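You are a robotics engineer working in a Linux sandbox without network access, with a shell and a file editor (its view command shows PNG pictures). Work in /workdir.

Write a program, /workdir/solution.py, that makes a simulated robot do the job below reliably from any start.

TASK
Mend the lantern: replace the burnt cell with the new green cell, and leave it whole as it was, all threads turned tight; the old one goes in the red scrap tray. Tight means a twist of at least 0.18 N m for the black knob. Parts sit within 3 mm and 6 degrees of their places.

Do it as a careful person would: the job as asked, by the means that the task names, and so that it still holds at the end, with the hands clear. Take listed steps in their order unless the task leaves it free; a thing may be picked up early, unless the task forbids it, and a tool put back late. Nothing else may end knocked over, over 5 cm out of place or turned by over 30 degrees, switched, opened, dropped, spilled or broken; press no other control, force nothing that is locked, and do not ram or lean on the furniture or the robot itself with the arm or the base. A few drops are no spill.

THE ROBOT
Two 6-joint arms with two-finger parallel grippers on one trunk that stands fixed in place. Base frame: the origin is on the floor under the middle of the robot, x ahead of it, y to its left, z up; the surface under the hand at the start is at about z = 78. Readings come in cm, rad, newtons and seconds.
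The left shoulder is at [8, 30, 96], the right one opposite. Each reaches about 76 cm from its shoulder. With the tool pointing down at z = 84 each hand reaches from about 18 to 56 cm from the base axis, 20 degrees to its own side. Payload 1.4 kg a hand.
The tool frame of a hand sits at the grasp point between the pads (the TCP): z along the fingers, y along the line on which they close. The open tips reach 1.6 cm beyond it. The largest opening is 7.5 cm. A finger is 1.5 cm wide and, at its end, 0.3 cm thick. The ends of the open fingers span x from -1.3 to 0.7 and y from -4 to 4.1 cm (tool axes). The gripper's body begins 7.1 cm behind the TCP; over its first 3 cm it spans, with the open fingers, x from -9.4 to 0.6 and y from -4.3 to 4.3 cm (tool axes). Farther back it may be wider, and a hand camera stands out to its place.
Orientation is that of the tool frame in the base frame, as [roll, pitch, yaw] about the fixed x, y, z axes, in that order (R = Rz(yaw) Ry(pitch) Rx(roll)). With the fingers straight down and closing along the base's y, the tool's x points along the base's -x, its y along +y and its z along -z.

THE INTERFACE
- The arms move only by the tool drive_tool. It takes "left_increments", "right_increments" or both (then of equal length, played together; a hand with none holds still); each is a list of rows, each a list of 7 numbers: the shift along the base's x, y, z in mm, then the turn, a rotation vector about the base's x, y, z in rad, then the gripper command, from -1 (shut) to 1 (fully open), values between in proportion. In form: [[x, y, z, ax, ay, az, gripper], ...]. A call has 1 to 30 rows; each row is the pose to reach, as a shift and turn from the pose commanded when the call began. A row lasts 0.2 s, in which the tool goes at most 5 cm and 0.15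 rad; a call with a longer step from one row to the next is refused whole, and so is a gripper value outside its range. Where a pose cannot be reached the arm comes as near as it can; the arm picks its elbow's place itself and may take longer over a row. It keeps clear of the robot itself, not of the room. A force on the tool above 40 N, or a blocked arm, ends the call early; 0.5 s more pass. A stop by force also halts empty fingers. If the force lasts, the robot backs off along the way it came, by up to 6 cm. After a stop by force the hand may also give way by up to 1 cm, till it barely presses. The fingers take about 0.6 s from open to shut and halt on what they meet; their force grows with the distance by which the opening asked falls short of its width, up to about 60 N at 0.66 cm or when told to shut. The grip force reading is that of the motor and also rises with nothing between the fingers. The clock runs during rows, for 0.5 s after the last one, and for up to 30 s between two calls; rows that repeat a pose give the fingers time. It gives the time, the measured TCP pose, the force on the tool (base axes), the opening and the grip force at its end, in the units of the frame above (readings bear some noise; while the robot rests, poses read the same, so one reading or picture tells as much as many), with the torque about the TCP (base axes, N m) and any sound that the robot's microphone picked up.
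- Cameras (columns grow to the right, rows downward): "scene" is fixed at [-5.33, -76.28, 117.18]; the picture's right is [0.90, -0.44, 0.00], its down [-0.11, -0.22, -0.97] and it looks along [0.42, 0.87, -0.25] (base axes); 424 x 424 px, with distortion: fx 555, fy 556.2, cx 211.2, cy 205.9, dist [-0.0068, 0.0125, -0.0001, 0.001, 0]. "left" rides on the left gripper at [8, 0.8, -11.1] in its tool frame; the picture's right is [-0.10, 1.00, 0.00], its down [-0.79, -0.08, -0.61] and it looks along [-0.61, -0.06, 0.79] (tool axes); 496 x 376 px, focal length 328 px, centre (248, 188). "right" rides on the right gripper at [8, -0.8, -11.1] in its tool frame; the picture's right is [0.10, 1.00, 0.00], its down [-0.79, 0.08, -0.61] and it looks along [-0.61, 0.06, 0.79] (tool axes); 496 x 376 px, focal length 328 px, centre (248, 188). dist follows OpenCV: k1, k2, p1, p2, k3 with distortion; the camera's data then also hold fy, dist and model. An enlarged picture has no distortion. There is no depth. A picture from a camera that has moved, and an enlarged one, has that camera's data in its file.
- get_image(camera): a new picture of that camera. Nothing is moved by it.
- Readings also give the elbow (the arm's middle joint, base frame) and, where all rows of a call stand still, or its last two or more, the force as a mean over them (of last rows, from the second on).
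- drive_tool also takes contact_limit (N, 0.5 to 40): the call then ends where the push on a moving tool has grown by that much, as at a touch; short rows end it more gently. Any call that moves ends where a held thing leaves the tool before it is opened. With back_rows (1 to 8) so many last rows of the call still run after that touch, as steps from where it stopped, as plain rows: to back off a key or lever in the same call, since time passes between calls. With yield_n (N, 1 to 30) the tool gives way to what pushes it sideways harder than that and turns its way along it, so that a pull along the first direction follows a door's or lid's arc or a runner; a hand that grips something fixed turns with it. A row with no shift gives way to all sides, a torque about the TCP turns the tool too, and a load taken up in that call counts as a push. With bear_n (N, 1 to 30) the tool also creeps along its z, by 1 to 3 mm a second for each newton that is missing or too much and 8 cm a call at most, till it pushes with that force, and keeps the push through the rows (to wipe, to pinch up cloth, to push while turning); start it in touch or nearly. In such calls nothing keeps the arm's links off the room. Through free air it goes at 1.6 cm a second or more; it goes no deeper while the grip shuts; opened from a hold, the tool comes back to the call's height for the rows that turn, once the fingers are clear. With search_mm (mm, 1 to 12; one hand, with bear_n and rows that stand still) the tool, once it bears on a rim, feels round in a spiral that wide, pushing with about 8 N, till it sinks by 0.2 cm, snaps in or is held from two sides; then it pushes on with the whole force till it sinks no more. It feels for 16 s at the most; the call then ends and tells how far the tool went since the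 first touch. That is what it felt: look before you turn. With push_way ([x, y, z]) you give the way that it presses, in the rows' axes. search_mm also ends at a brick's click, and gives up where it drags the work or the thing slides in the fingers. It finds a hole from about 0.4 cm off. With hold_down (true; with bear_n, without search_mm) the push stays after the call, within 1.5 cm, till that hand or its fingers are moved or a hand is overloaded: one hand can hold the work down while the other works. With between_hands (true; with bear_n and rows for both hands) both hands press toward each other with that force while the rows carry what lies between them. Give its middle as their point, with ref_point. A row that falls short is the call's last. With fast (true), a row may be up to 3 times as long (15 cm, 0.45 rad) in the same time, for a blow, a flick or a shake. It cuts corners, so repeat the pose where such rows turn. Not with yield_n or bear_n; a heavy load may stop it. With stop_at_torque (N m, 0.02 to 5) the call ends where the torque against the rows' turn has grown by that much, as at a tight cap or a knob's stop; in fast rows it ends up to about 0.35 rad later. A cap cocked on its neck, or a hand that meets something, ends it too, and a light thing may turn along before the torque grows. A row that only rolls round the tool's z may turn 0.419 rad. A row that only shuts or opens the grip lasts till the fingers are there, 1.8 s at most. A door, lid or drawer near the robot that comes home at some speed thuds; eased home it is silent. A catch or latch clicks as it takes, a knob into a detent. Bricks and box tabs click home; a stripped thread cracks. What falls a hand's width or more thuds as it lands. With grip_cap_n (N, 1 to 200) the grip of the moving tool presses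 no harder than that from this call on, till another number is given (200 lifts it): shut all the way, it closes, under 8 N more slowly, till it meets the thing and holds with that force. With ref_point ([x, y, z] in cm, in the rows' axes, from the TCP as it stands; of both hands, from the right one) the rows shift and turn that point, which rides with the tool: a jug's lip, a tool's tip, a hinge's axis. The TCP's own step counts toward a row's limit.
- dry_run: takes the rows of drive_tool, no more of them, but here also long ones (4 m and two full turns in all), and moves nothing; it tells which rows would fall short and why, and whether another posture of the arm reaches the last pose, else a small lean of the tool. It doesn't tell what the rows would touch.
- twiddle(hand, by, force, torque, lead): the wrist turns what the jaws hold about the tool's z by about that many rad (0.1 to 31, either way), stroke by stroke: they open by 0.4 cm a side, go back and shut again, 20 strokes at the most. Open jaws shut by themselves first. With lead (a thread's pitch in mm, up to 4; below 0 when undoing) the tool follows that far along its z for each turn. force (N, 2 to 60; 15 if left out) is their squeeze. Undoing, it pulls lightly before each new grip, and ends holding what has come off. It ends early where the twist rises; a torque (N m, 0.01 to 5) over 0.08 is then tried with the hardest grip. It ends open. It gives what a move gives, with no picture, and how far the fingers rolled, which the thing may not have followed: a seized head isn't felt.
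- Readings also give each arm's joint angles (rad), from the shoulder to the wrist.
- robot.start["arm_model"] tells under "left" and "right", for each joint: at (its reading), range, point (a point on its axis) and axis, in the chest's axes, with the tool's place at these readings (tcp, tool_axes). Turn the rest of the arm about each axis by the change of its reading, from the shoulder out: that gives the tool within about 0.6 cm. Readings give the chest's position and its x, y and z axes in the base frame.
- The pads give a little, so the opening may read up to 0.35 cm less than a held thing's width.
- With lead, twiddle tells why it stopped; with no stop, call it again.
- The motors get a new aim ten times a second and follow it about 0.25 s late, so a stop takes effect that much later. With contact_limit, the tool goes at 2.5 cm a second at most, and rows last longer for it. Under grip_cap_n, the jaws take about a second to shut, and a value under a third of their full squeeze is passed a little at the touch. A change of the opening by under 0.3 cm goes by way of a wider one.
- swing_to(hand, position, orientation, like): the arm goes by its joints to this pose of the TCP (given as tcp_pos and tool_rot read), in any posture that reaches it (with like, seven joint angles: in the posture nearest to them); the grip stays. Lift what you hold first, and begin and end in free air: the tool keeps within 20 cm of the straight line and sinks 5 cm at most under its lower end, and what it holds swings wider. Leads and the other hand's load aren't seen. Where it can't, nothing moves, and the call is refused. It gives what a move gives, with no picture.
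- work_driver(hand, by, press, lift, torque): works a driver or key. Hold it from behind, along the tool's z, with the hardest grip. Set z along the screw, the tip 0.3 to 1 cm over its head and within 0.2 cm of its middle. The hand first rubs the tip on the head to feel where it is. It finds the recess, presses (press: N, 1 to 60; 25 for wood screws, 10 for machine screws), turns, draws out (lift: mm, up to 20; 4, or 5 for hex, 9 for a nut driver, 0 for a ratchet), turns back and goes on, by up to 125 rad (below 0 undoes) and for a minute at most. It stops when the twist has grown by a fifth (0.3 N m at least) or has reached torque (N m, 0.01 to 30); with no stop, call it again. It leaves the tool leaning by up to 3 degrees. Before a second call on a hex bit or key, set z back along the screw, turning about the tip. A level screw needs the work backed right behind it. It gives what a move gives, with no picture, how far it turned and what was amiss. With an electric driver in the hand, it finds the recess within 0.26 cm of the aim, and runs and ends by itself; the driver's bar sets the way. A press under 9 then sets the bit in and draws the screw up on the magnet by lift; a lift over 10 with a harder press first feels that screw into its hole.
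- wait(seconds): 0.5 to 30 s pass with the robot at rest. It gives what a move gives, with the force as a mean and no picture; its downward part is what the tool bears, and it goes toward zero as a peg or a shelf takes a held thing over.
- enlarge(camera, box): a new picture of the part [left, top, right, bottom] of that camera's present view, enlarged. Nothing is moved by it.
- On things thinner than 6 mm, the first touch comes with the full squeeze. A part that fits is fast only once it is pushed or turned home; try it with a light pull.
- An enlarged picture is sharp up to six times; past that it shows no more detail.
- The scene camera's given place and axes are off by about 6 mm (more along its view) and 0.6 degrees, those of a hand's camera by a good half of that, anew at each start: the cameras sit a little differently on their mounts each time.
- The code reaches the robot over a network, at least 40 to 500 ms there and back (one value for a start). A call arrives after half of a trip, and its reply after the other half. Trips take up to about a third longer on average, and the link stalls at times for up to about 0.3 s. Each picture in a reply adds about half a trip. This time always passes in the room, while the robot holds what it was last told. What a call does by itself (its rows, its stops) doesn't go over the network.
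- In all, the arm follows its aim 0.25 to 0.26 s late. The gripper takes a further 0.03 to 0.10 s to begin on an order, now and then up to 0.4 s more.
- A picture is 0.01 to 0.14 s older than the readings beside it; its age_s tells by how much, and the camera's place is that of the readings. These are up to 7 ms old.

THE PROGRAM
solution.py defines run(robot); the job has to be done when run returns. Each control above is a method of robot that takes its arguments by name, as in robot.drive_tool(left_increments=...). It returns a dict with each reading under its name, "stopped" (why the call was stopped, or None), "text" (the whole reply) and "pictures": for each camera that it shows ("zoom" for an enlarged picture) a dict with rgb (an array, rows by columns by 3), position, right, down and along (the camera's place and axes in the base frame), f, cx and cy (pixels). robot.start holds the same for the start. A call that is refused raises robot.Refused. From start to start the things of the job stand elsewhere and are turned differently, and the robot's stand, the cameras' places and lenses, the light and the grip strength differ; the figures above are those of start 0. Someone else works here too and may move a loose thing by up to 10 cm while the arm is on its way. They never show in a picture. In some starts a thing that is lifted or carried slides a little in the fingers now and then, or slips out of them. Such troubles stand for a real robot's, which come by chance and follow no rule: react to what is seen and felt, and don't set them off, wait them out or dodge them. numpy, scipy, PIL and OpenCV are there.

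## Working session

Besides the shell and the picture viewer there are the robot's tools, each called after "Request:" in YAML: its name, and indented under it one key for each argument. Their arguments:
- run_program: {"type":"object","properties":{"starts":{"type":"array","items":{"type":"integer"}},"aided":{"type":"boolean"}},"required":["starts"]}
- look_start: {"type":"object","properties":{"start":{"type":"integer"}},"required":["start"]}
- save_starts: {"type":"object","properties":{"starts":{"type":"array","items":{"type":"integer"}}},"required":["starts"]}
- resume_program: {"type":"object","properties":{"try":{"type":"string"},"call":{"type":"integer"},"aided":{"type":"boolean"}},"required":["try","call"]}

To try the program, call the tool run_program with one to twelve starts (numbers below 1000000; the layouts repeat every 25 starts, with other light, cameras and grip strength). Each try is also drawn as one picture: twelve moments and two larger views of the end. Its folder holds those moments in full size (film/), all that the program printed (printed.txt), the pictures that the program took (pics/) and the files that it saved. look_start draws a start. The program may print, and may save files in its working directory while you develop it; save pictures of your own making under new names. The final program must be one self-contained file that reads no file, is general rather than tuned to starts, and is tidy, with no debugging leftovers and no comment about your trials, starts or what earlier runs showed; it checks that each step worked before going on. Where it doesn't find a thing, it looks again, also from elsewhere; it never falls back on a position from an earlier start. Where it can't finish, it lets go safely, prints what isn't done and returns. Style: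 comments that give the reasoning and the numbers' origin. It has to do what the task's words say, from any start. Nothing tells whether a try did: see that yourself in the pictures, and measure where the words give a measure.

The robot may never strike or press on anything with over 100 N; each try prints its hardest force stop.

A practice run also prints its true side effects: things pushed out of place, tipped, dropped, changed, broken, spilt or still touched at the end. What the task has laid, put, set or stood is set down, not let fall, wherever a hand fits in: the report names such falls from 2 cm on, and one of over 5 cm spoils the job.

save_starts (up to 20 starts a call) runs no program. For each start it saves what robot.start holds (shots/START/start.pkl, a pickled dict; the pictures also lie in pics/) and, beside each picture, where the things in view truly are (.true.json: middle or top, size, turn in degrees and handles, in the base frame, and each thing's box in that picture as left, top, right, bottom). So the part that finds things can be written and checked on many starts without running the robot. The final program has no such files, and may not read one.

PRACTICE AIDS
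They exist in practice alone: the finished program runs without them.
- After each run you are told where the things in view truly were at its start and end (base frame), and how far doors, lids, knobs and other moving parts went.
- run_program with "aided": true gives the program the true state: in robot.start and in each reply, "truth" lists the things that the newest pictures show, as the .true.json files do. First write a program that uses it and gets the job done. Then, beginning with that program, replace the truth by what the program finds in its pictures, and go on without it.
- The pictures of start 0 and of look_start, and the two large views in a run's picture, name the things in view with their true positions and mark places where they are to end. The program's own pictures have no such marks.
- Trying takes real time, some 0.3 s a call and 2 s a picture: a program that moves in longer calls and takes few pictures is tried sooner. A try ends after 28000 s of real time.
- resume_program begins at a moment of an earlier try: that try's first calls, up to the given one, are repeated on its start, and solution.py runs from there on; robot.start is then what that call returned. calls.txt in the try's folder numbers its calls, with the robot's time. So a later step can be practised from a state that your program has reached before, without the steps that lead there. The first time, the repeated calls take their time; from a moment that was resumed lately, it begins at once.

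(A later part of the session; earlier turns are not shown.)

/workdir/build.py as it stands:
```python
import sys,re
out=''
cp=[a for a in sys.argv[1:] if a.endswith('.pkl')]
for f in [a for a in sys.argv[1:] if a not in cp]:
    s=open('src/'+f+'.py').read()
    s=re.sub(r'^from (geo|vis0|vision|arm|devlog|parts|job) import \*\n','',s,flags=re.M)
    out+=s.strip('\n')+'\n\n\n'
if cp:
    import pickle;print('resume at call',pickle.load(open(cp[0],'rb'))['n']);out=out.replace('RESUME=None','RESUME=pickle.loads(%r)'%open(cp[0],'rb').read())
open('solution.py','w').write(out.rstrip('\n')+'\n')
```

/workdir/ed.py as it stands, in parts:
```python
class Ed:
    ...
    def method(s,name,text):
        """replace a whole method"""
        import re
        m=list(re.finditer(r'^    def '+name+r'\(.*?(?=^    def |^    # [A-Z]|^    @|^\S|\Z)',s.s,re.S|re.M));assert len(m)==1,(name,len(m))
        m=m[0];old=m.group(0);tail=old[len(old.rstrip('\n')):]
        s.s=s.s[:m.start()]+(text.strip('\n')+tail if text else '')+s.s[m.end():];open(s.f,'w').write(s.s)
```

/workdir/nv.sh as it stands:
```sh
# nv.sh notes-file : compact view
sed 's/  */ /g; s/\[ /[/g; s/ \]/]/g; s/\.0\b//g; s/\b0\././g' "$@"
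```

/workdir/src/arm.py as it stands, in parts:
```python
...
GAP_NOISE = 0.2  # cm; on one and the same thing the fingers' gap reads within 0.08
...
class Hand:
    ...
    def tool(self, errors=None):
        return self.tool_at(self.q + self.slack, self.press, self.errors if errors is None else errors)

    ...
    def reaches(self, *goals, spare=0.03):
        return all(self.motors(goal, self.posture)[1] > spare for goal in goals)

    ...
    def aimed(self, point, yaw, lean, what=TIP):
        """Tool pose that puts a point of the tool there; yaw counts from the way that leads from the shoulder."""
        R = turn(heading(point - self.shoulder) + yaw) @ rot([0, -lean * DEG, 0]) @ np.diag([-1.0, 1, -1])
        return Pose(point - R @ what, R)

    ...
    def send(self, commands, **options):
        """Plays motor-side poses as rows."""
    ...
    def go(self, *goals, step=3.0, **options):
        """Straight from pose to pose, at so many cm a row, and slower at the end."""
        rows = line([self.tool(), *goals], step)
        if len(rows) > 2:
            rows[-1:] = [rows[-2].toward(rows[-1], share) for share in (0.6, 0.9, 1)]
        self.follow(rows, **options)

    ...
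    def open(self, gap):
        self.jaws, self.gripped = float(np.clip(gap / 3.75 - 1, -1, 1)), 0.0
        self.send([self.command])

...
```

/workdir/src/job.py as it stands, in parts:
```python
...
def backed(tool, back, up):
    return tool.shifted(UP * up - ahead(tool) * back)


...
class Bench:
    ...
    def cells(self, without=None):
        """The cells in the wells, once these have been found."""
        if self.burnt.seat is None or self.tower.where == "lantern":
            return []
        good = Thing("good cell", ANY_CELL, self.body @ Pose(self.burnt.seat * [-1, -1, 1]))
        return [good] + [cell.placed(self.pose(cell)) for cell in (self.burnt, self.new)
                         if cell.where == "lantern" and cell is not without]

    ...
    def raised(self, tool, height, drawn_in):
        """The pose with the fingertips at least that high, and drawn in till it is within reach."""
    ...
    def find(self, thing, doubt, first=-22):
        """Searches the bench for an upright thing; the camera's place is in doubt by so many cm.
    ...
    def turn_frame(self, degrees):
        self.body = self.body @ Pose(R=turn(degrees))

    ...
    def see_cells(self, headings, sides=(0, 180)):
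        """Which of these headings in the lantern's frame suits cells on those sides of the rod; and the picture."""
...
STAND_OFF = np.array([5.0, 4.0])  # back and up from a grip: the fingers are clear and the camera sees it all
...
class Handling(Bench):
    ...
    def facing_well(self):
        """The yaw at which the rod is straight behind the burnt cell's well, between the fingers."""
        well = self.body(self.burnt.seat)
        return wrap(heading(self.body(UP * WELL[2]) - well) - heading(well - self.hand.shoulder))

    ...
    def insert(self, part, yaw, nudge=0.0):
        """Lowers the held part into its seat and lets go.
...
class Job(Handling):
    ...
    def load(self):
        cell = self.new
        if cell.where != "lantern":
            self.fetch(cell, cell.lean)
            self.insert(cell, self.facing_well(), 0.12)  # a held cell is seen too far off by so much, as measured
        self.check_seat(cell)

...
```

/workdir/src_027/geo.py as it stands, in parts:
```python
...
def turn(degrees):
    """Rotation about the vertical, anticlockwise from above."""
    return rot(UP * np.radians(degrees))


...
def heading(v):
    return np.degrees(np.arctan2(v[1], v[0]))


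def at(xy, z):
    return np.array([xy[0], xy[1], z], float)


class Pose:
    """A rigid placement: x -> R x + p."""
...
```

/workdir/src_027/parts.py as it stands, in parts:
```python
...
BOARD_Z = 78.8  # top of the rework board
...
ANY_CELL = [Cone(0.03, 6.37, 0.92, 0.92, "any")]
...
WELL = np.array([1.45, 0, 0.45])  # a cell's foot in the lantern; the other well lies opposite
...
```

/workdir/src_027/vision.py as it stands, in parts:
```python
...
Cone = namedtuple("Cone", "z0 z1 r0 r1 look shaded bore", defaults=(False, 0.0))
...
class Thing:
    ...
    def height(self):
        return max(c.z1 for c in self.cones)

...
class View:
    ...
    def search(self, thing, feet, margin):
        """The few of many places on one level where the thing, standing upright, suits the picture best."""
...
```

```bash
cd /workdir; cat src/parts.py; cat t40.py | head -80; cat ed.py
```

```text
from vision import *

# ------------------------------------------------------------------------------------------------
# The parts, in cm from each one's own foot. These are the lantern's measures, taken from close-up
# pictures; a rounded edge is drawn a little short, as it shows.
# ------------------------------------------------------------------------------------------------

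BOARD_Z = 78.8  # top of the rework board
BODY = [Cone(0, 0.3, 3.6, 3.6, "green"), Cone(0.3, 0.6, 3.6, 2.99, "green"), Cone(0.6, 4.68, 2.99, 2.99, "green", True),
        Cone(4.68, 5.0, 2.7, 2.62, "green", bore=2.5)]
ROD = [Cone(5.0, 13.7, 0.3, 0.3, "any"), Cone(13.7, 14.68, 0.275, 0.275, "any"), Cone(14.68, 14.8, 0.275, 0.19, "any")]
TOWER = [Cone(0.03, 2.78, 2.99, 2.99, "green", True), Cone(2.78, 7.0, 2.7, 2.7, None)]  # with the clear globe on it
HAT = [Cone(0, 0.3, 2.4, 2.4, None), Cone(0.3, 0.5, 3.5, 3.5, "green"), Cone(0.5, 1.15, 3.5, 1.2, "green"),
       Cone(1.15, 2.23, 1.2, 1.2, "green", True)]
KNOB = [Cone(0, 1.42, 1.39, 1.39, "dark", True), Cone(1.42, 1.6, 1.39, 0.5, "dark")]
# A cell's can, the silver band and the rim above it, and the ring and button of its terminal.
GREEN_CELL = [Cone(z0, z1, r, r, "green", True) for z0, z1, r in
              ((0.03, 5.63, 0.92), (5.63, 6.25, 0.92), (6.25, 6.37, 0.9), (6.37, 6.38, 0.58), (6.38, 6.48, 0.37))]
ANY_CELL = [Cone(0.03, 6.37, 0.92, 0.92, "any")]
ROD_TOP = 14.8
WELL = np.array([1.45, 0, 0.45])  # a cell's foot in the lantern; the other well lies opposite
BUTTON = np.array([3.05, 0, 2.95])  # middle of the black button on the body's side
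WHOLE, STRIPPED = 2.4, 1.4  # the lantern's weight (N), from how far the arm sags under it
TRAY_FLOOR, TRAY_RIM = 0.4, 3.5  # above the board
GLOBE_GRIP = 8.6  # height of the fingertips on the globe in the whole lantern: just over the sleeve
PITCH, THREAD = 0.1, 6 * 360  # of the knob's thread (cm), and its length (degrees)
from util import *
from job import *
import re
EMPTY=[Cone(float(sys.argv[1])-.02,float(sys.argv[1]),1.0,1.0,"dark")]
ims=[]
for run in sorted(glob.glob('runs/028*')):
    T=open(run+'/notes.txt').read().split('\n');L=looks(run);F=[e for e in logs(run) if e['kind']=='fit']
    for i,l in enumerate(T):
        m=re.search(r'see_cells (\S+) (\S+) 2 \|\| B (\S+) (\S+) \S+ y(\S+)',l)
        if not m: continue
        n=int(T[i-2].split()[1]);e=[e for e in F if e['n']==n][-1];v=view(L[n]);v.pose=Pose(*e['view']);B=Pose(*e['found'])
        cells=[o[0] for o in e['others'] if 'cell' in o[0] and np.linalg.norm(o[2][0]-B.p)<3]
        sh=np.array([6,30,0]);off=heading(B.p-sh)-heading(np.array([float(m[3]),float(m[4]),0])-sh)
        true=float(m[5])+off-B.yaw;w=float(m[2]);true=w+wrap(2*(true-w))/2
        lan=Thing('l',BODY+ROD,B)
        def score(d,kinds):
            cs=[Thing('c',k,B@Pose(turn(d+s)@WELL*[1,1,k is ANY_CELL])) for k,s in kinds]
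            o=[v.outline(c,[lan,*(x for x in cs if x is not c)],True) for c in cs]
            p,nn,lk=map(np.concatenate,zip(*o));return v.match(p[None],nn[None],lk,.12)[0]
        H=w+np.arange(-40,41,2);res=[]
        for kinds in ([[(ANY_CELL,180)],[(ANY_CELL,180),(EMPTY,0)],[(EMPTY,0)]] if len(cells)==1 else [[(ANY_CELL,180),(ANY_CELL,0)]]):
            S=np.array([score(d,kinds) for d in H]);res.append(f'{H[S.argmax()]-true:.0f} ({S.max():.2f}/{S[np.abs(H-true).argmin()]:.2f})')
        print(run[-3:],n,len(cells),*res)
        if abs(float(m[1])-true)>10: ims.append(draw(v,[Thing('c',ANY_CELL,B@Pose(turn(true+180)@WELL)),lan],.75,[(B@Pose(turn(true)@WELL*[1,1,0]),1.0,float(sys.argv[1]))]))
Image.fromarray(np.hstack(ims)).save('m.png')
class Ed:
    def __init__(s,f): s.f='/workdir/src/'+f+'.py';s.s=open(s.f).read()
    def __call__(s,a,b):
        assert s.s.count(a)==1,(s.s.count(a),a)
        s.s=s.s.replace(a,b);open(s.f,'w').write(s.s)
    def method(s,name,text):
        """replace a whole method"""
        import re
        m=list(re.finditer(r'^    def '+name+r'\(.*?(?=^    def |^    # [A-Z]|^    @|^\S|\Z)',s.s,re.S|re.M));assert len(m)==1,(name,len(m))
        m=m[0];old=m.group(0);tail=old[len(old.rstrip('\n')):]
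        s.s=s.s[:m.start()]+(text.strip('\n')+tail if text else '')+s.s[m.end():];open(s.f,'w').write(s.s)
```

```bash
cd /workdir; cp -r src src_028; cat > e17.py <<'EOF'
from ed import Ed
a=Ed('arm')
a('''        # The wrist's pitch is kept from its last 8 degrees, where the gripper nears the forearm.
        low, high = self.chain.range.T
        trunk = (np.linalg.norm((goal.p - self.shoulder)[:2]) - 15) / 20  # nearer than 15 cm, the arm meets it
        return q,''','''        # Nearer than 15 cm to the shoulder's column the arm meets it; the camera does so at 8.5.
        camera = goal(CAMERA_BALL[:3])
        column = at(self.shoulder, min(camera[2], self.shoulder[2] + 5))
        trunk = min(np.linalg.norm((goal.p - self.shoulder)[:2]) - 15, np.linalg.norm(camera - column) - 8.5) / 20
        # The wrist's pitch is kept from its last 8 degrees, where the gripper nears the forearm.
        low, high = self.chain.range.T
        return q,''')
a('''HAND_BALLS = np.array([(x, y, -9.6, 3) for x in (-2, -6.6) for y in (-3.5, 0, 3.5)]
                      + [(8.6, 0.8, -12, 3), (3.5,''','''CAMERA_BALL = (8.6, 0.8, -12, 3)
HAND_BALLS = np.array([(x, y, -9.6, 3) for x in (-2, -6.6) for y in (-3.5, 0, 3.5)]
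                      + [CAMERA_BALL, (3.5,''')
a("# Balls (x, y, z, radius) that fill the gripper's body, its camera and the wrist, and one finger.","# Balls (x, y, z, radius) that fill the camera, the gripper's body and the wrist, and one finger.")
a.method('shut','''
    def shut(self, force, least=0.0):
        """Grips with that force; empty fingers stop at the least gap. At times they are late, and are waited for."""
        self.jaws = least / 3.75 - 1
        for _ in range(3):
            self.send([self.command], grip_cap_n=force)
            if self.reply[self.side + "_grip_force"] > force / 2 or self.gap < least + GAP_NOISE:
                break
        self.gripped = self.gap
''')
p=Ed('parts')
p('''ROD_TOP = 14.8''','''NO_CELL = [Cone(4.22, 4.24, 1.0, 1.0, "dark")]  # the mouth of an empty well
ROD_TOP = 14.8''')
r=Ed('job')
r('''    def see_cells(self, headings, sides=(0, 180)):
        """Which of these headings in the lantern's frame suits cells on those sides of the rod; and the picture."""''','''    def see_cells(self, headings, first=ANY_CELL):
        """Which of these headings in the lantern's frame suits a well with a cell opposite; and the picture."""''')
r('''            cells = [Thing("cell", ANY_CELL, self.body @ Pose(turn(degrees + side) @ WELL)) for side in sides]
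''','''            cells = [Thing("cell", cones, self.body @ Pose(turn(degrees + side) @ WELL))
                     for cones, side in ((first, 0), (ANY_CELL, 180))]
''')
r.method('review_cells','''
    def review_cells(self):
        """Tells from the wells of the open lantern whether it has been turned a little.

        They only tell that while they face the hand; when they don't, the button does.
        """
        if self.cells() and abs(self.facing_well()) < 45:
            well = heading(self.burnt.seat)
            with suppress(Trouble):
                found, _ = self.see_cells(well + np.arange(-40, 41, 2), ANY_CELL if self.cells()[1:] else NO_CELL)
                self.turn_frame(found - well)
''')
r.method('back_off','''
    def back_off(self, height):
        """Backs the hand out, as far as the trunk leaves room, and up to at least that height."""
        goals = [self.raised(backed(self.hand.tool(), *STAND_OFF * [share, 1]), height, 0) for share in (1, 0.5, 0)]
        self.hand.go(next(filter(self.hand.reaches, goals), goals[-1]), step=1.5)
''')
EOF
python3 e17.py; grep -n "def at\b" -A3 src/geo.py; grep -n "__call__" -A3 src/geo.py; grep -n "see_cells\|def shut\|\.shut\b" src/dev.py src/inject.py sim*.py 2>/dev/null | cut -c1-200; python3 - <<'EOF'
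import pickle,glob,sys
sys.path.insert(0,'src')
from job import *
s=pickle.load(open(sorted(glob.glob('shots/*/start.pkl'))[0],'rb'))
h=Hand(None,'left',s);print(h.shoulder,h.chain.points)
EOF
ls; cat sims.sh
```

```text
60:def at(xy, z):
61-    return np.array([xy[0], xy[1], z], float)
62-
63-
70:    def __call__(self, x):
71-        return np.asarray(x, float) @ self.R.T + self.p
72-
73-    def __matmul__(self, other):
src/dev.py:58:    wrap_method(Job,'see_cells',after=lambda j,r,*a:note('  < see_cells',r[0],j.burnt.seat is not None and heading(j.burnt.seat),len(a),'||',tru('B')))
src/inject.py:21:            hand.open(part.width+.5);hand.shut(part.force,5.55 if part is j.tower else part.width-.85);hand.gripped=0
[ 6.   29.99 91.93] [[  6.    29.99  91.93]
 [  8.    29.97  96.02]
 [ 19.81  29.89 119.63]
 [ 44.01  29.72 112.51]
 [ 48.01  29.69 105.14]
 [ 44.08  29.75 101.58]]
all010.pkl
all010b.pkl
an1.py
an2.py
build.py
creep.py
cv.sh
d1.py
d2.py
d3.py
d4.py
d5.py
d6.py
d7.py
e1.py
e10.py
e11.py
e12.py
e13.py
e14.py
e15.py
e16.py
e17.py
e2.py
e3.py
e4.py
e5.py
e6.py
e7.py
e8.py
e9.py
ed.py
final_026.py
kin.py
lint.py
m.png
m0.png
m1.png
m2.png
mock.py
mont.py
nv.sh
ov.sh
pics
runs
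scr.py
shots
showfit.py
sim2.py
sims.sh
slips.py
sn.sh
solution.py
src
src_016
src_017
src_019
src_021
src_024
src_025
src_027
src_028
src_old
st.sh
start0
sum.sh
t1.py
t10.py
t11.py
t12.py
t13.py
t14.py
t15.py
t16.py
t17.py
t18.py
t19.py
t2.py
t20.py
t21.py
t22.py
t23.py
t24.py
t25.py
t26.py
t27.py
t28.py
t29.py
t3.py
t30.py
t31.py
t32.py
t33.py
t34.py
t35.py
t36.py
t37.py
t38.py
t39.py
t4.py
t40.py
t5.py
t6.py
t7.py
t8.py
t9.py
tab.py
tight.py
util.py
walk.py
cd /workdir; echo "$@" | tr ' ' '\n' | OMP_NUM_THREADS=1 OPENBLAS_NUM_THREADS=1 xargs -P2 -I{} sh -c 'python3 sim2.py {} > /tmp/so{}.txt 2>&1'
for s in "$@"; do echo "== $s $(grep -v '^grip' /tmp/so$s.txt | tail -3 | cut -c1-110 | tr '\n' ' ')"; grep -E 'TROUBLE|< work_spot|TIGHT WAY|< span' /tmp/sim$s/notes.txt | sed 's/ rise.*//; s/\(span [0-9]* [0-9]*\).*/\1/' | sh nv.sh | uniq | head -24 | tr '\n' ';'; echo; done
```

```bash
cd /workdir; cat src/dev.py | cut -c1-260; cat src/inject.py | cut -c1-260
```

```text
from job import *
import pickle, time, traceback
np.set_printoptions(precision=2,suppress=True,linewidth=220)
J=[None];LAST={}
def note(*a):
    with open('notes.txt','a') as f: print(*a,file=f)
def plain(v): return (v.p,v.R) if isinstance(v,Pose) else v
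def dump(**d):
    with open('log.pkl','ab') as f: pickle.dump({k:plain(v) for k,v in d.items()},f)
SHORT={'black knob':'K','lantern body':'B','lantern hat':'H','lantern globe':'G','light tower':'T','green cell':'gc','burnt cell':'bc','red scrap tray':'tray'}
def tru(*names):
    ts=[t for t in LAST.get('truth') or [] if t['name'] in SHORT and 'centre' in t and (not names or SHORT[t['name']] in names)]
    return ' | '.join(f"{SHORT[t['name']]} {' '.join('%g'%x for x in t['centre'])} y{t.get('yaw',0):g}"+(f" t{t['tilt']}" if t.get('tilt') else '') for t in ts)
class Spy:
    def __init__(s,robot): s.r=robot;s.start=robot.start;s.Refused=robot.Refused;s.n=0
    def __getattr__(s,name):
        def call(**kw):
            r=getattr(s.r,name)(**kw);s.n+=1
            if name!='drive_tool': LAST['truth']=r.get('truth');LAST['n']=s.n
            else:
                extra=[x for x in r['text'].split('\n') if x and not x.startswith(('left_','right_','chest','t:','left joints','right joints','head pan','stops so far'))]
                if extra or r['stopped']: note('   !!',s.n,r['stopped'],extra)
            return r
        return call
def wrap_method(cls,name,before=None,after=None):
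    f=getattr(cls,name)
    def g(self,*a,**k):
        if before: before(self,*a,**k)
        r=f(self,*a,**k)
        if after: after(self,r,*a,**k)
        return r
    setattr(cls,name,g)
def hook():
    def after_follow(h,r,goals,press=0,**k):
        T=h.tool();g=goals[-1];e=T.p-g.p;a=ahead(g)
        note('      mv',h.robot.n,'t',h.reply['t'],'tip',T(TIP)-UP*BOARD_Z,'err',np.array([e@a,e@np.cross(UP,a),e[2]]),np.degrees(rotvec(T.R@g.R.T)).round(1),'P',press,'F',np.array(h.reply[h.side+'_wrist_force']).round(0),'Tz',h.twist,'gap',h.gap)
    wrap_method(Hand,'follow',after=after_follow)
    def after_look(h,v,*a,**k):
        j=J[0];v.n=LAST['n']
        dump(kind='look',side=h.side,n=v.n,r={k:x for k,x in h.reply.items() if k not in('pictures','arm_model')},tool=h.tool(),pose=v.pose,errors=h.errors.copy(),truth=LAST['truth'])
    wrap_method(Hand,'look',after=after_look)
    wrap_method(Hand,'shut',after=lambda h,r,f,*a:note('    shut',f,h.gap,h.reply['left_grip_force']))
    def after_fit(v,r,thing,others,spread,aside=None):
        p=r[0];m=UP*thing.height/2
        note('    fit',getattr(v,'n',0),thing.name,'sp',spread[0],'share %.2f'%r[1],'foot',p.p-UP*BOARD_Z,'tilt',np.degrees(p.axis[:2]).round(1),'moved',p(m)-thing.pose(m))
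        dump(kind='fit',n=getattr(v,'n',0),name=thing.name,cones=[tuple(c) for c in thing.cones],prior=thing.pose,found=p,share=r[1],view=v.pose,spread=spread,aside=aside,others=[(o.name,[tuple(c) for c in o.cones],plain(o.pose)) for o in others])
    wrap_method(View,'fit',after=after_fit)
    def state(j,r,*a,**k):
        rel=j.body.inv()(j.pose(j.held).p) if j.held else ''
        note('   = rel',rel,'head %.0f'%heading(j.body.R[:,0]),'||',tru())
    wrap_method(Bench,'see_lantern',after=state);wrap_method(Bench,'see_part',after=lambda j,r,p,d:p.where!='lantern' and state(j,r))
    wrap_method(Bench,'see_held',after=lambda j,r,*a:note('   = held',j.in_hand.p,'pitch %.1f'%(angle(j.in_hand.axis,-UP)-j.lean),'||',tru()))
    def fmt(x): return x.name if isinstance(x,Thing) else ('%.1f'%x if isinstance(x,float) else '' if isinstance(x,(View,Pose,tuple)) else x)
    for n in 'find take lift lower let_go set_down park fetch line_up insert straddle regrip shift_lantern free_hand take_stock find_part'.split():
        wrap_method(Job,n,before=lambda j,*a,n=n,**k:note('  >',n,*map(fmt,a)))
    for n in 'work_spot see_button see_burnt_well review_cells see_tray seat_miss knob_comes_off way_in tray_place ground_is tray_holds_cell'.split():
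        wrap_method(Job,n,after=lambda j,r,*a,n=n,**k:note('  <',n,r,*map(fmt,a),'rise %.0f'%j.undone))
    wrap_method(Job,'see_cells',after=lambda j,r,*a:note('  < see_cells',r[0],j.burnt.seat is not None and heading(j.burnt.seat),len(a),'||',tru('B')))
    wrap_method(Job,'plan_strokes',after=lambda j,r,*a:note('  < span',j.span,j.knob.lean,np.degrees(j.hand.errors[:8]),j.hand.errors[8],j.hand.errors[11:14]))
    wrap_method(Job,'plan',after=lambda j,r,g:(r[1]<-.3) and note('  < TIGHT WAY',r[1],len(r[0])))
    wrap_method(Hand,'find_command',after=lambda h,r:note('  < find_command'))
    f=Trouble.__init__
    def init(s,*a): f(s,*a);note(' ## TROUBLE',*a)
    Trouble.__init__=init
    def attempt(j,step,f=Job.attempt):
        k=j.done=getattr(j,'done',-1)+1
        if not(RESUME and k<RESUME['k']): note('STEP',k,step.__name__ if 'lambda' not in step.__name__ else j.steps()[k][0],'call',j.robot.n,'t',j.hand.reply['t'],'real %.0f'%(time.time()-T0))
        if RESUME and k<RESUME['k']: return
        save(j,k);f(j,step)
    Job.attempt=attempt
    wrap_method(Job,'__init__',after=lambda j,r,robot:(J.__setitem__(0,j),RESUME and restore(j)))
def pack(o):
    return {k:('A',v[0],v[1].p,v[1].R) if k=='anchor' and v else ('P',v.p,v.R) if isinstance(v,Pose) else ('N',v.name) if isinstance(v,Part) else ('V',v) for k,v in o.__dict__.items() if k not in('robot','hand','chain','wide','reply','cones','parts','done','mo
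def save(j,k):
    st={a:b for a,b in j.robot.start.items() if a not in('pictures','truth')};st['pictures']={'left':{a:b for a,b in j.robot.start['pictures']['left'].items() if a!='rgb'}}
    pickle.dump(dict(k=k,n=j.robot.n,start=st,hand=pack(j.hand),job=pack(j),parts=[pack(p) for p in j.parts]),open(f'cp_{k}.pkl','wb'))
def restore(j):
    P={p.name:p for p in j.parts};j.robot.n=RESUME['n']
    for o,d in[(j.hand,RESUME['hand']),(j,RESUME['job'])]+list(zip(j.parts,RESUME['parts'])):
        for k,v in d.items(): setattr(o,k,(v[1],Pose(*v[2:])) if v[0]=='A' else Pose(*v[1:]) if v[0]=='P' else P[v[1]] if v[0]=='N' else v[1])
RESUME=None
T0=time.time();run0=run
def run(robot):
    hook()
    spy=Spy(robot)
    if RESUME: spy.start=RESUME['start'];spy.start['pictures']['left']['rgb']=np.zeros((376,496,3),np.uint8)
    try: run0(spy)
    except Exception:
        note(traceback.format_exc());print(traceback.format_exc()[-600:])
    note('END t',J[0].hand.reply['t'],'real %.0f'%(time.time()-T0))
# fault injection, for development only
RNG=[None];DONE=set()
def chance(key,p):
    if key in DONE: return False
    DONE.add(key);return RNG[0].random()<p
def wrong_place(j,p,keep):
    for _ in range(200):
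        q=p+turn(RNG[0].uniform(0,360))@[RNG[0].uniform(3,10),0,0]
        if all(apart(t.pose.p,q)>t.radius+5 for t in keep) and j.bare[np.argmin(apart(spots(1),q))]: return q
    return p
def inject():
    lift=Handling.lift
    def lift2(j):
        hand,part=j.hand,j.held
        near=apart(j.pose(part).p,j.body.p)<3
        if not(part is j.knob and near) and chance(('drop',part.name,near),P_DROP):
            h=RNG[0].uniform(1.5,3.8);flag=RNG[0].random()<.5
            note(' %% INJECT drop',part.name,'near' if near else 'board','%.1f'%h,'flagged' if flag else 'unflagged')
            t=hand.tool();up=max(.8,part.clear+1.3-j.foot_height()) if near else 4
            hand.go(backed(t,0 if near else max(0,h-1.2)*1.07,min(h,up)),step=1.0)
            hand.open(part.width+.5);hand.shut(part.force,5.55 if part is j.tower else part.width-.85);hand.gripped=0
            if flag: hand.astray=True;raise Trouble('injected: the held thing left the tool')
            hand.go(backed(t,0,up),backed(t,4,up)) if near else hand.go(backed(t,3,up))
            return j.see_held()
        lift(j)
    Handling.lift=lift2
    fetch=Handling.fetch
    def fetch2(j,part,lean):
        if part.where=='board' and chance(('move',part.name),P_MOVE):
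            q=wrong_place(j,part.pose.p,j.around(part));note(' %% INJECT move',part.name,part.pose.p,q);part.pose=Pose(q,part.pose.R)
        fetch(j,part,lean)
    Handling.fetch=fetch2
    straddle=Handling.straddle
    def straddle2(j,*a):
        if chance(('lantern',j.done),P_LANTERN):
            q=wrong_place(j,j.body.p,j.loose());note(' %% INJECT move lantern',j.body.p,q);j.body=Pose(q,j.body.R);j.carried=True
        straddle(j,*a)
    Handling.straddle=straddle2
    find_tray=Bench.find_tray
    def find_tray2(j):
        if j.tray is not None and chance('tray',P_MOVE):
            d=turn(RNG[0].uniform(0,360))@[RNG[0].uniform(3,10),0,0];note(' %% INJECT move tray',d);j.tray=j.tray+d
        find_tray(j)
    Bench.find_tray=find_tray2
P_DROP,P_MOVE,P_LANTERN=.4,.5,.1
run1=run
def run(robot):
    RNG[0]=np.random.default_rng(int(np.asarray(robot.start['pictures']['left']['rgb']).sum()));inject();run1(robot)
```

```bash
cd /workdir; cat src/ex4.py | cut -c1-250 | head -40; grep -l "029" t*.py an*.py d*.py; ls runs/029*; head -c 600 runs/029*/printed.txt
```

```text
from job import *
import pickle,re
def run(robot):
    h=Hand(robot,'left',robot.start);out=[]
    for bearing,yaw,lean,z in product((-70,-40,-10,25),(0,50,-50),(5,20,30,42,54),(2,9,20)):
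        if yaw and (bearing not in(-40,-10) or lean in(5,54)): continue
        tools=[h.aimed(at(h.shoulder+turn(bearing)@[r,0,0],BOARD_Z+z),yaw,lean) for r in range(36,7,-1)]
        Q=[h.motors(t,h.posture) for t in tools];C=[h.chain.forward(q)[0] for q,_ in Q];o=h.read
        rows=[[*map(float,(c.p-o.p)*10),*map(float,rotvec(c.R@o.R.T)),1.] for c in C]
        try: t=robot.dry_run(left_increments=rows)['text']
        except robot.Refused as e: t='REF '+str(e)
        out.append((bearing,yaw,lean,z,Q,t))
    pickle.dump((out,robot.start['arm_model']['left'],robot.start['chest position'],robot.start['chest axes']),open('dry.pkl','wb'))
    print(out[7][5][:700])
t38.py
calls.txt
dry.pkl
film
film.png
pics
printed.txt
solution.py
left hand would fall short: row 16, 17, 18, 19, 20, 21, 22, 23, 24, 25, 26, 27, 28, 29 (row 16: the arm would meet the robot's body; short by 1.0 cm and 0.0 rad; no clear posture reaches the last pose from here)
```

```bash
cd /workdir; cat t38.py | cut -c1-250; cat > t41.py <<'EOF'
import pickle,glob,sys,re
sys.path.insert(0,'src')
from job import *
s=pickle.load(open(sorted(glob.glob('shots/*/start.pkl'))[0],'rb'))
out,model,cp,ca=pickle.load(open(glob.glob('runs/029*/dry.pkl')[0],'rb'))
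s['arm_model']['left']=model;s['chest position']=cp;s['chest axes']=ca
h=Hand(None,'left',s);bad=0;lost=[]
for bearing,yaw,lean,z,Q,t in out:
    m=re.search(r'fall short: row ([\d, ]+)',t);short=set(map(int,m[1].replace(',',' ').split())) if m else set()
    ok=[h.reaches(h.aimed(at(h.shoulder+turn(bearing)@[r,0,0],BOARD_Z+z),yaw,lean)) for r in range(36,7,-1)]
    b=[36-i for i,o in enumerate(ok) if o and i+1 in short]
    lost.append(sum(1 for i,o in enumerate(ok) if not o and i+1 not in short))
    if b: bad+=1;print(bearing,yaw,lean,z,b,t[t.find('('):][:60])
print(bad,len(out),np.mean(lost))
EOF
python3 t41.py | head -40
```

```text
from util import *
from arm import *
import re
out,model,cp,ca=pickle.load(open('runs/029_start301/dry.pkl','rb'))
ch=Chain(model,Pose(cp,np.array(ca).T));sh=ch.points[0]
print(np.degrees(ch.range).round(0).tolist(),sh)
last=None
for b,yaw,lean,z,Q,t in out:
    m=re.search(r"row (\d+): ([^;]*)",t)
    mine=next((36-i for i,(q,s) in enumerate(Q) if s<.03),0)
    if (b,yaw)!=last: print('\n',b,yaw,end=': ');last=b,yaw
    if not m: print(f'L{lean}z{z} -/{mine}',end=' | ');continue
    i=int(m[1])-1;q=Q[i][0];_,_,P=ch.forward(q);w=P[4]-sh
    if b in(-70,-10,25) and yaw==0 or b==-10 or mine<36-i: print(f'L{lean}z{z} {36-i}/{mine}{"" if "body" in m[2] else "*"} w{np.hypot(*w[:2]):.0f},{w[2]:.0f} q{np.degrees(q[1]):.0f},{np.degrees(q[2]):.0f}',end=' | ')
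-70 0 5 2 [36, 35, 34, 33, 32, 31, 30, 29, 28, 27, 26, 25, 24, 23, 22, 21, 20, 19] (row 1: the arm would meet the robot's body; short by 7.0 cm
-70 0 20 2 [36, 35, 34, 33, 32, 31, 30, 29, 28, 27, 26, 25, 24, 23, 22] (row 1: the arm would meet the robot's body; short by 7.5 cm
-70 0 30 2 [36, 35, 34, 33, 32, 31, 30, 29, 28, 27, 26, 25, 24, 23] (row 1: the arm would meet the robot's body; short by 8.0 cm
-70 0 42 2 [36, 35, 34, 33, 32, 31, 30, 29, 28, 27, 26, 25] (row 1: the arm would meet the robot's body; short by 8.4 cm
-70 0 54 2 [36, 35, 34, 33, 32, 31, 30, 29] (row 1: the arm would meet the robot's body; short by 9.8 cm
-70 0 54 9 [25] (row 12: the arm would meet the robot's body; short by 0.6 c
-40 0 42 2 [29, 28, 27, 26, 25] (row 8: the arm would meet the robot's body; short by 0.4 cm
-40 0 54 2 [29] (row 8: the arm would meet the robot's body; short by 0.9 cm
-40 50 20 2 [16] (row 21: the arm would meet the robot's body; short by 0.9 c
-40 50 30 2 [18, 17, 16] (row 19: the arm would meet the robot's body; short by 0.4 c
-40 50 42 2 [34, 33, 32, 31, 30, 29, 28, 27, 26, 25, 24, 23, 22, 21, 20, 19, 18, 17] (row 3: the arm would meet the robot's body; short by 0.5 cm
-40 -50 20 2 [20, 19, 18, 17, 16] (row 17: the arm would meet the robot's body; short by 0.4 c
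-40 -50 30 2 [20, 19, 18, 17, 16] (row 17: the arm would meet the robot's body; short by 0.5 c
-40 -50 42 2 [20, 19, 18, 17] (row 17: the arm would meet the robot's body; short by 1.2 c
-10 0 42 2 [25] (row 12: the arm would meet the robot's body; short by 1.2 c
-10 50 42 2 [23, 22, 21, 20, 19, 18, 17] (row 14: the arm would meet the robot's body; short by 1.1 c
-10 -50 30 2 [16] (row 21: the arm would meet the robot's body; short by 0.8 c
-10 -50 42 2 [18, 17] (row 19: the arm would meet the robot's body; short by 0.5 c
25 0 42 2 [27, 26, 25] (row 10: the arm would meet the robot's body; short by 1.1 c
19 96 3.625
```

```bash
cd /workdir; python3 build.py geo vision parts arm job; python3 lint.py; python3 build.py geo vision parts arm job dev; time sh sims.sh 4 19 | cut -c1-700
```

```text
lines 1904 long [] trailing []
unused def run
[]
3
== 4 The lantern is mended. t 1548.5 cpu 59 turns -0.07 [{'name': 'black knob', 'centre': [48.5, 15.1, 92.6], 'yaw': 0}, {'name': 'lantern 
 < work_spot [42. 29. 78.8]; < span 50 15; < span 80 15; < span 85 15; < span 80 15; ## TROUBLE the light tower doesn't go in; < span 80 15; ## TROUBLE the hat doesn't go in; < span 80 15; ## TROUBLE the hat doesn't go in; < span 80 15; ## TROUBLE the hat doesn't go in; < span 80 15; < span 45 15;
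== 19 The lantern is mended. t 1264.1 cpu 46 turns -0.07 [{'name': 'black knob', 'centre': [48.2, 15.0, 92.6], 'yaw': 0}, {'name': 'lantern 
 < work_spot [41. 16. 78.8]; < span 55 15; < span 80 15; ## TROUBLE the light tower doesn't go in; < span 80 15; ## TROUBLE the hat doesn't go in; < span 75 15; < span 80 15; < span 50 15;
real	0m59.975s
user	1m43.890s
sys	0m1.586s
```

```bash
cd /workdir; python3 build.py geo vision parts arm job dev inject
```

```text
(no output)
```

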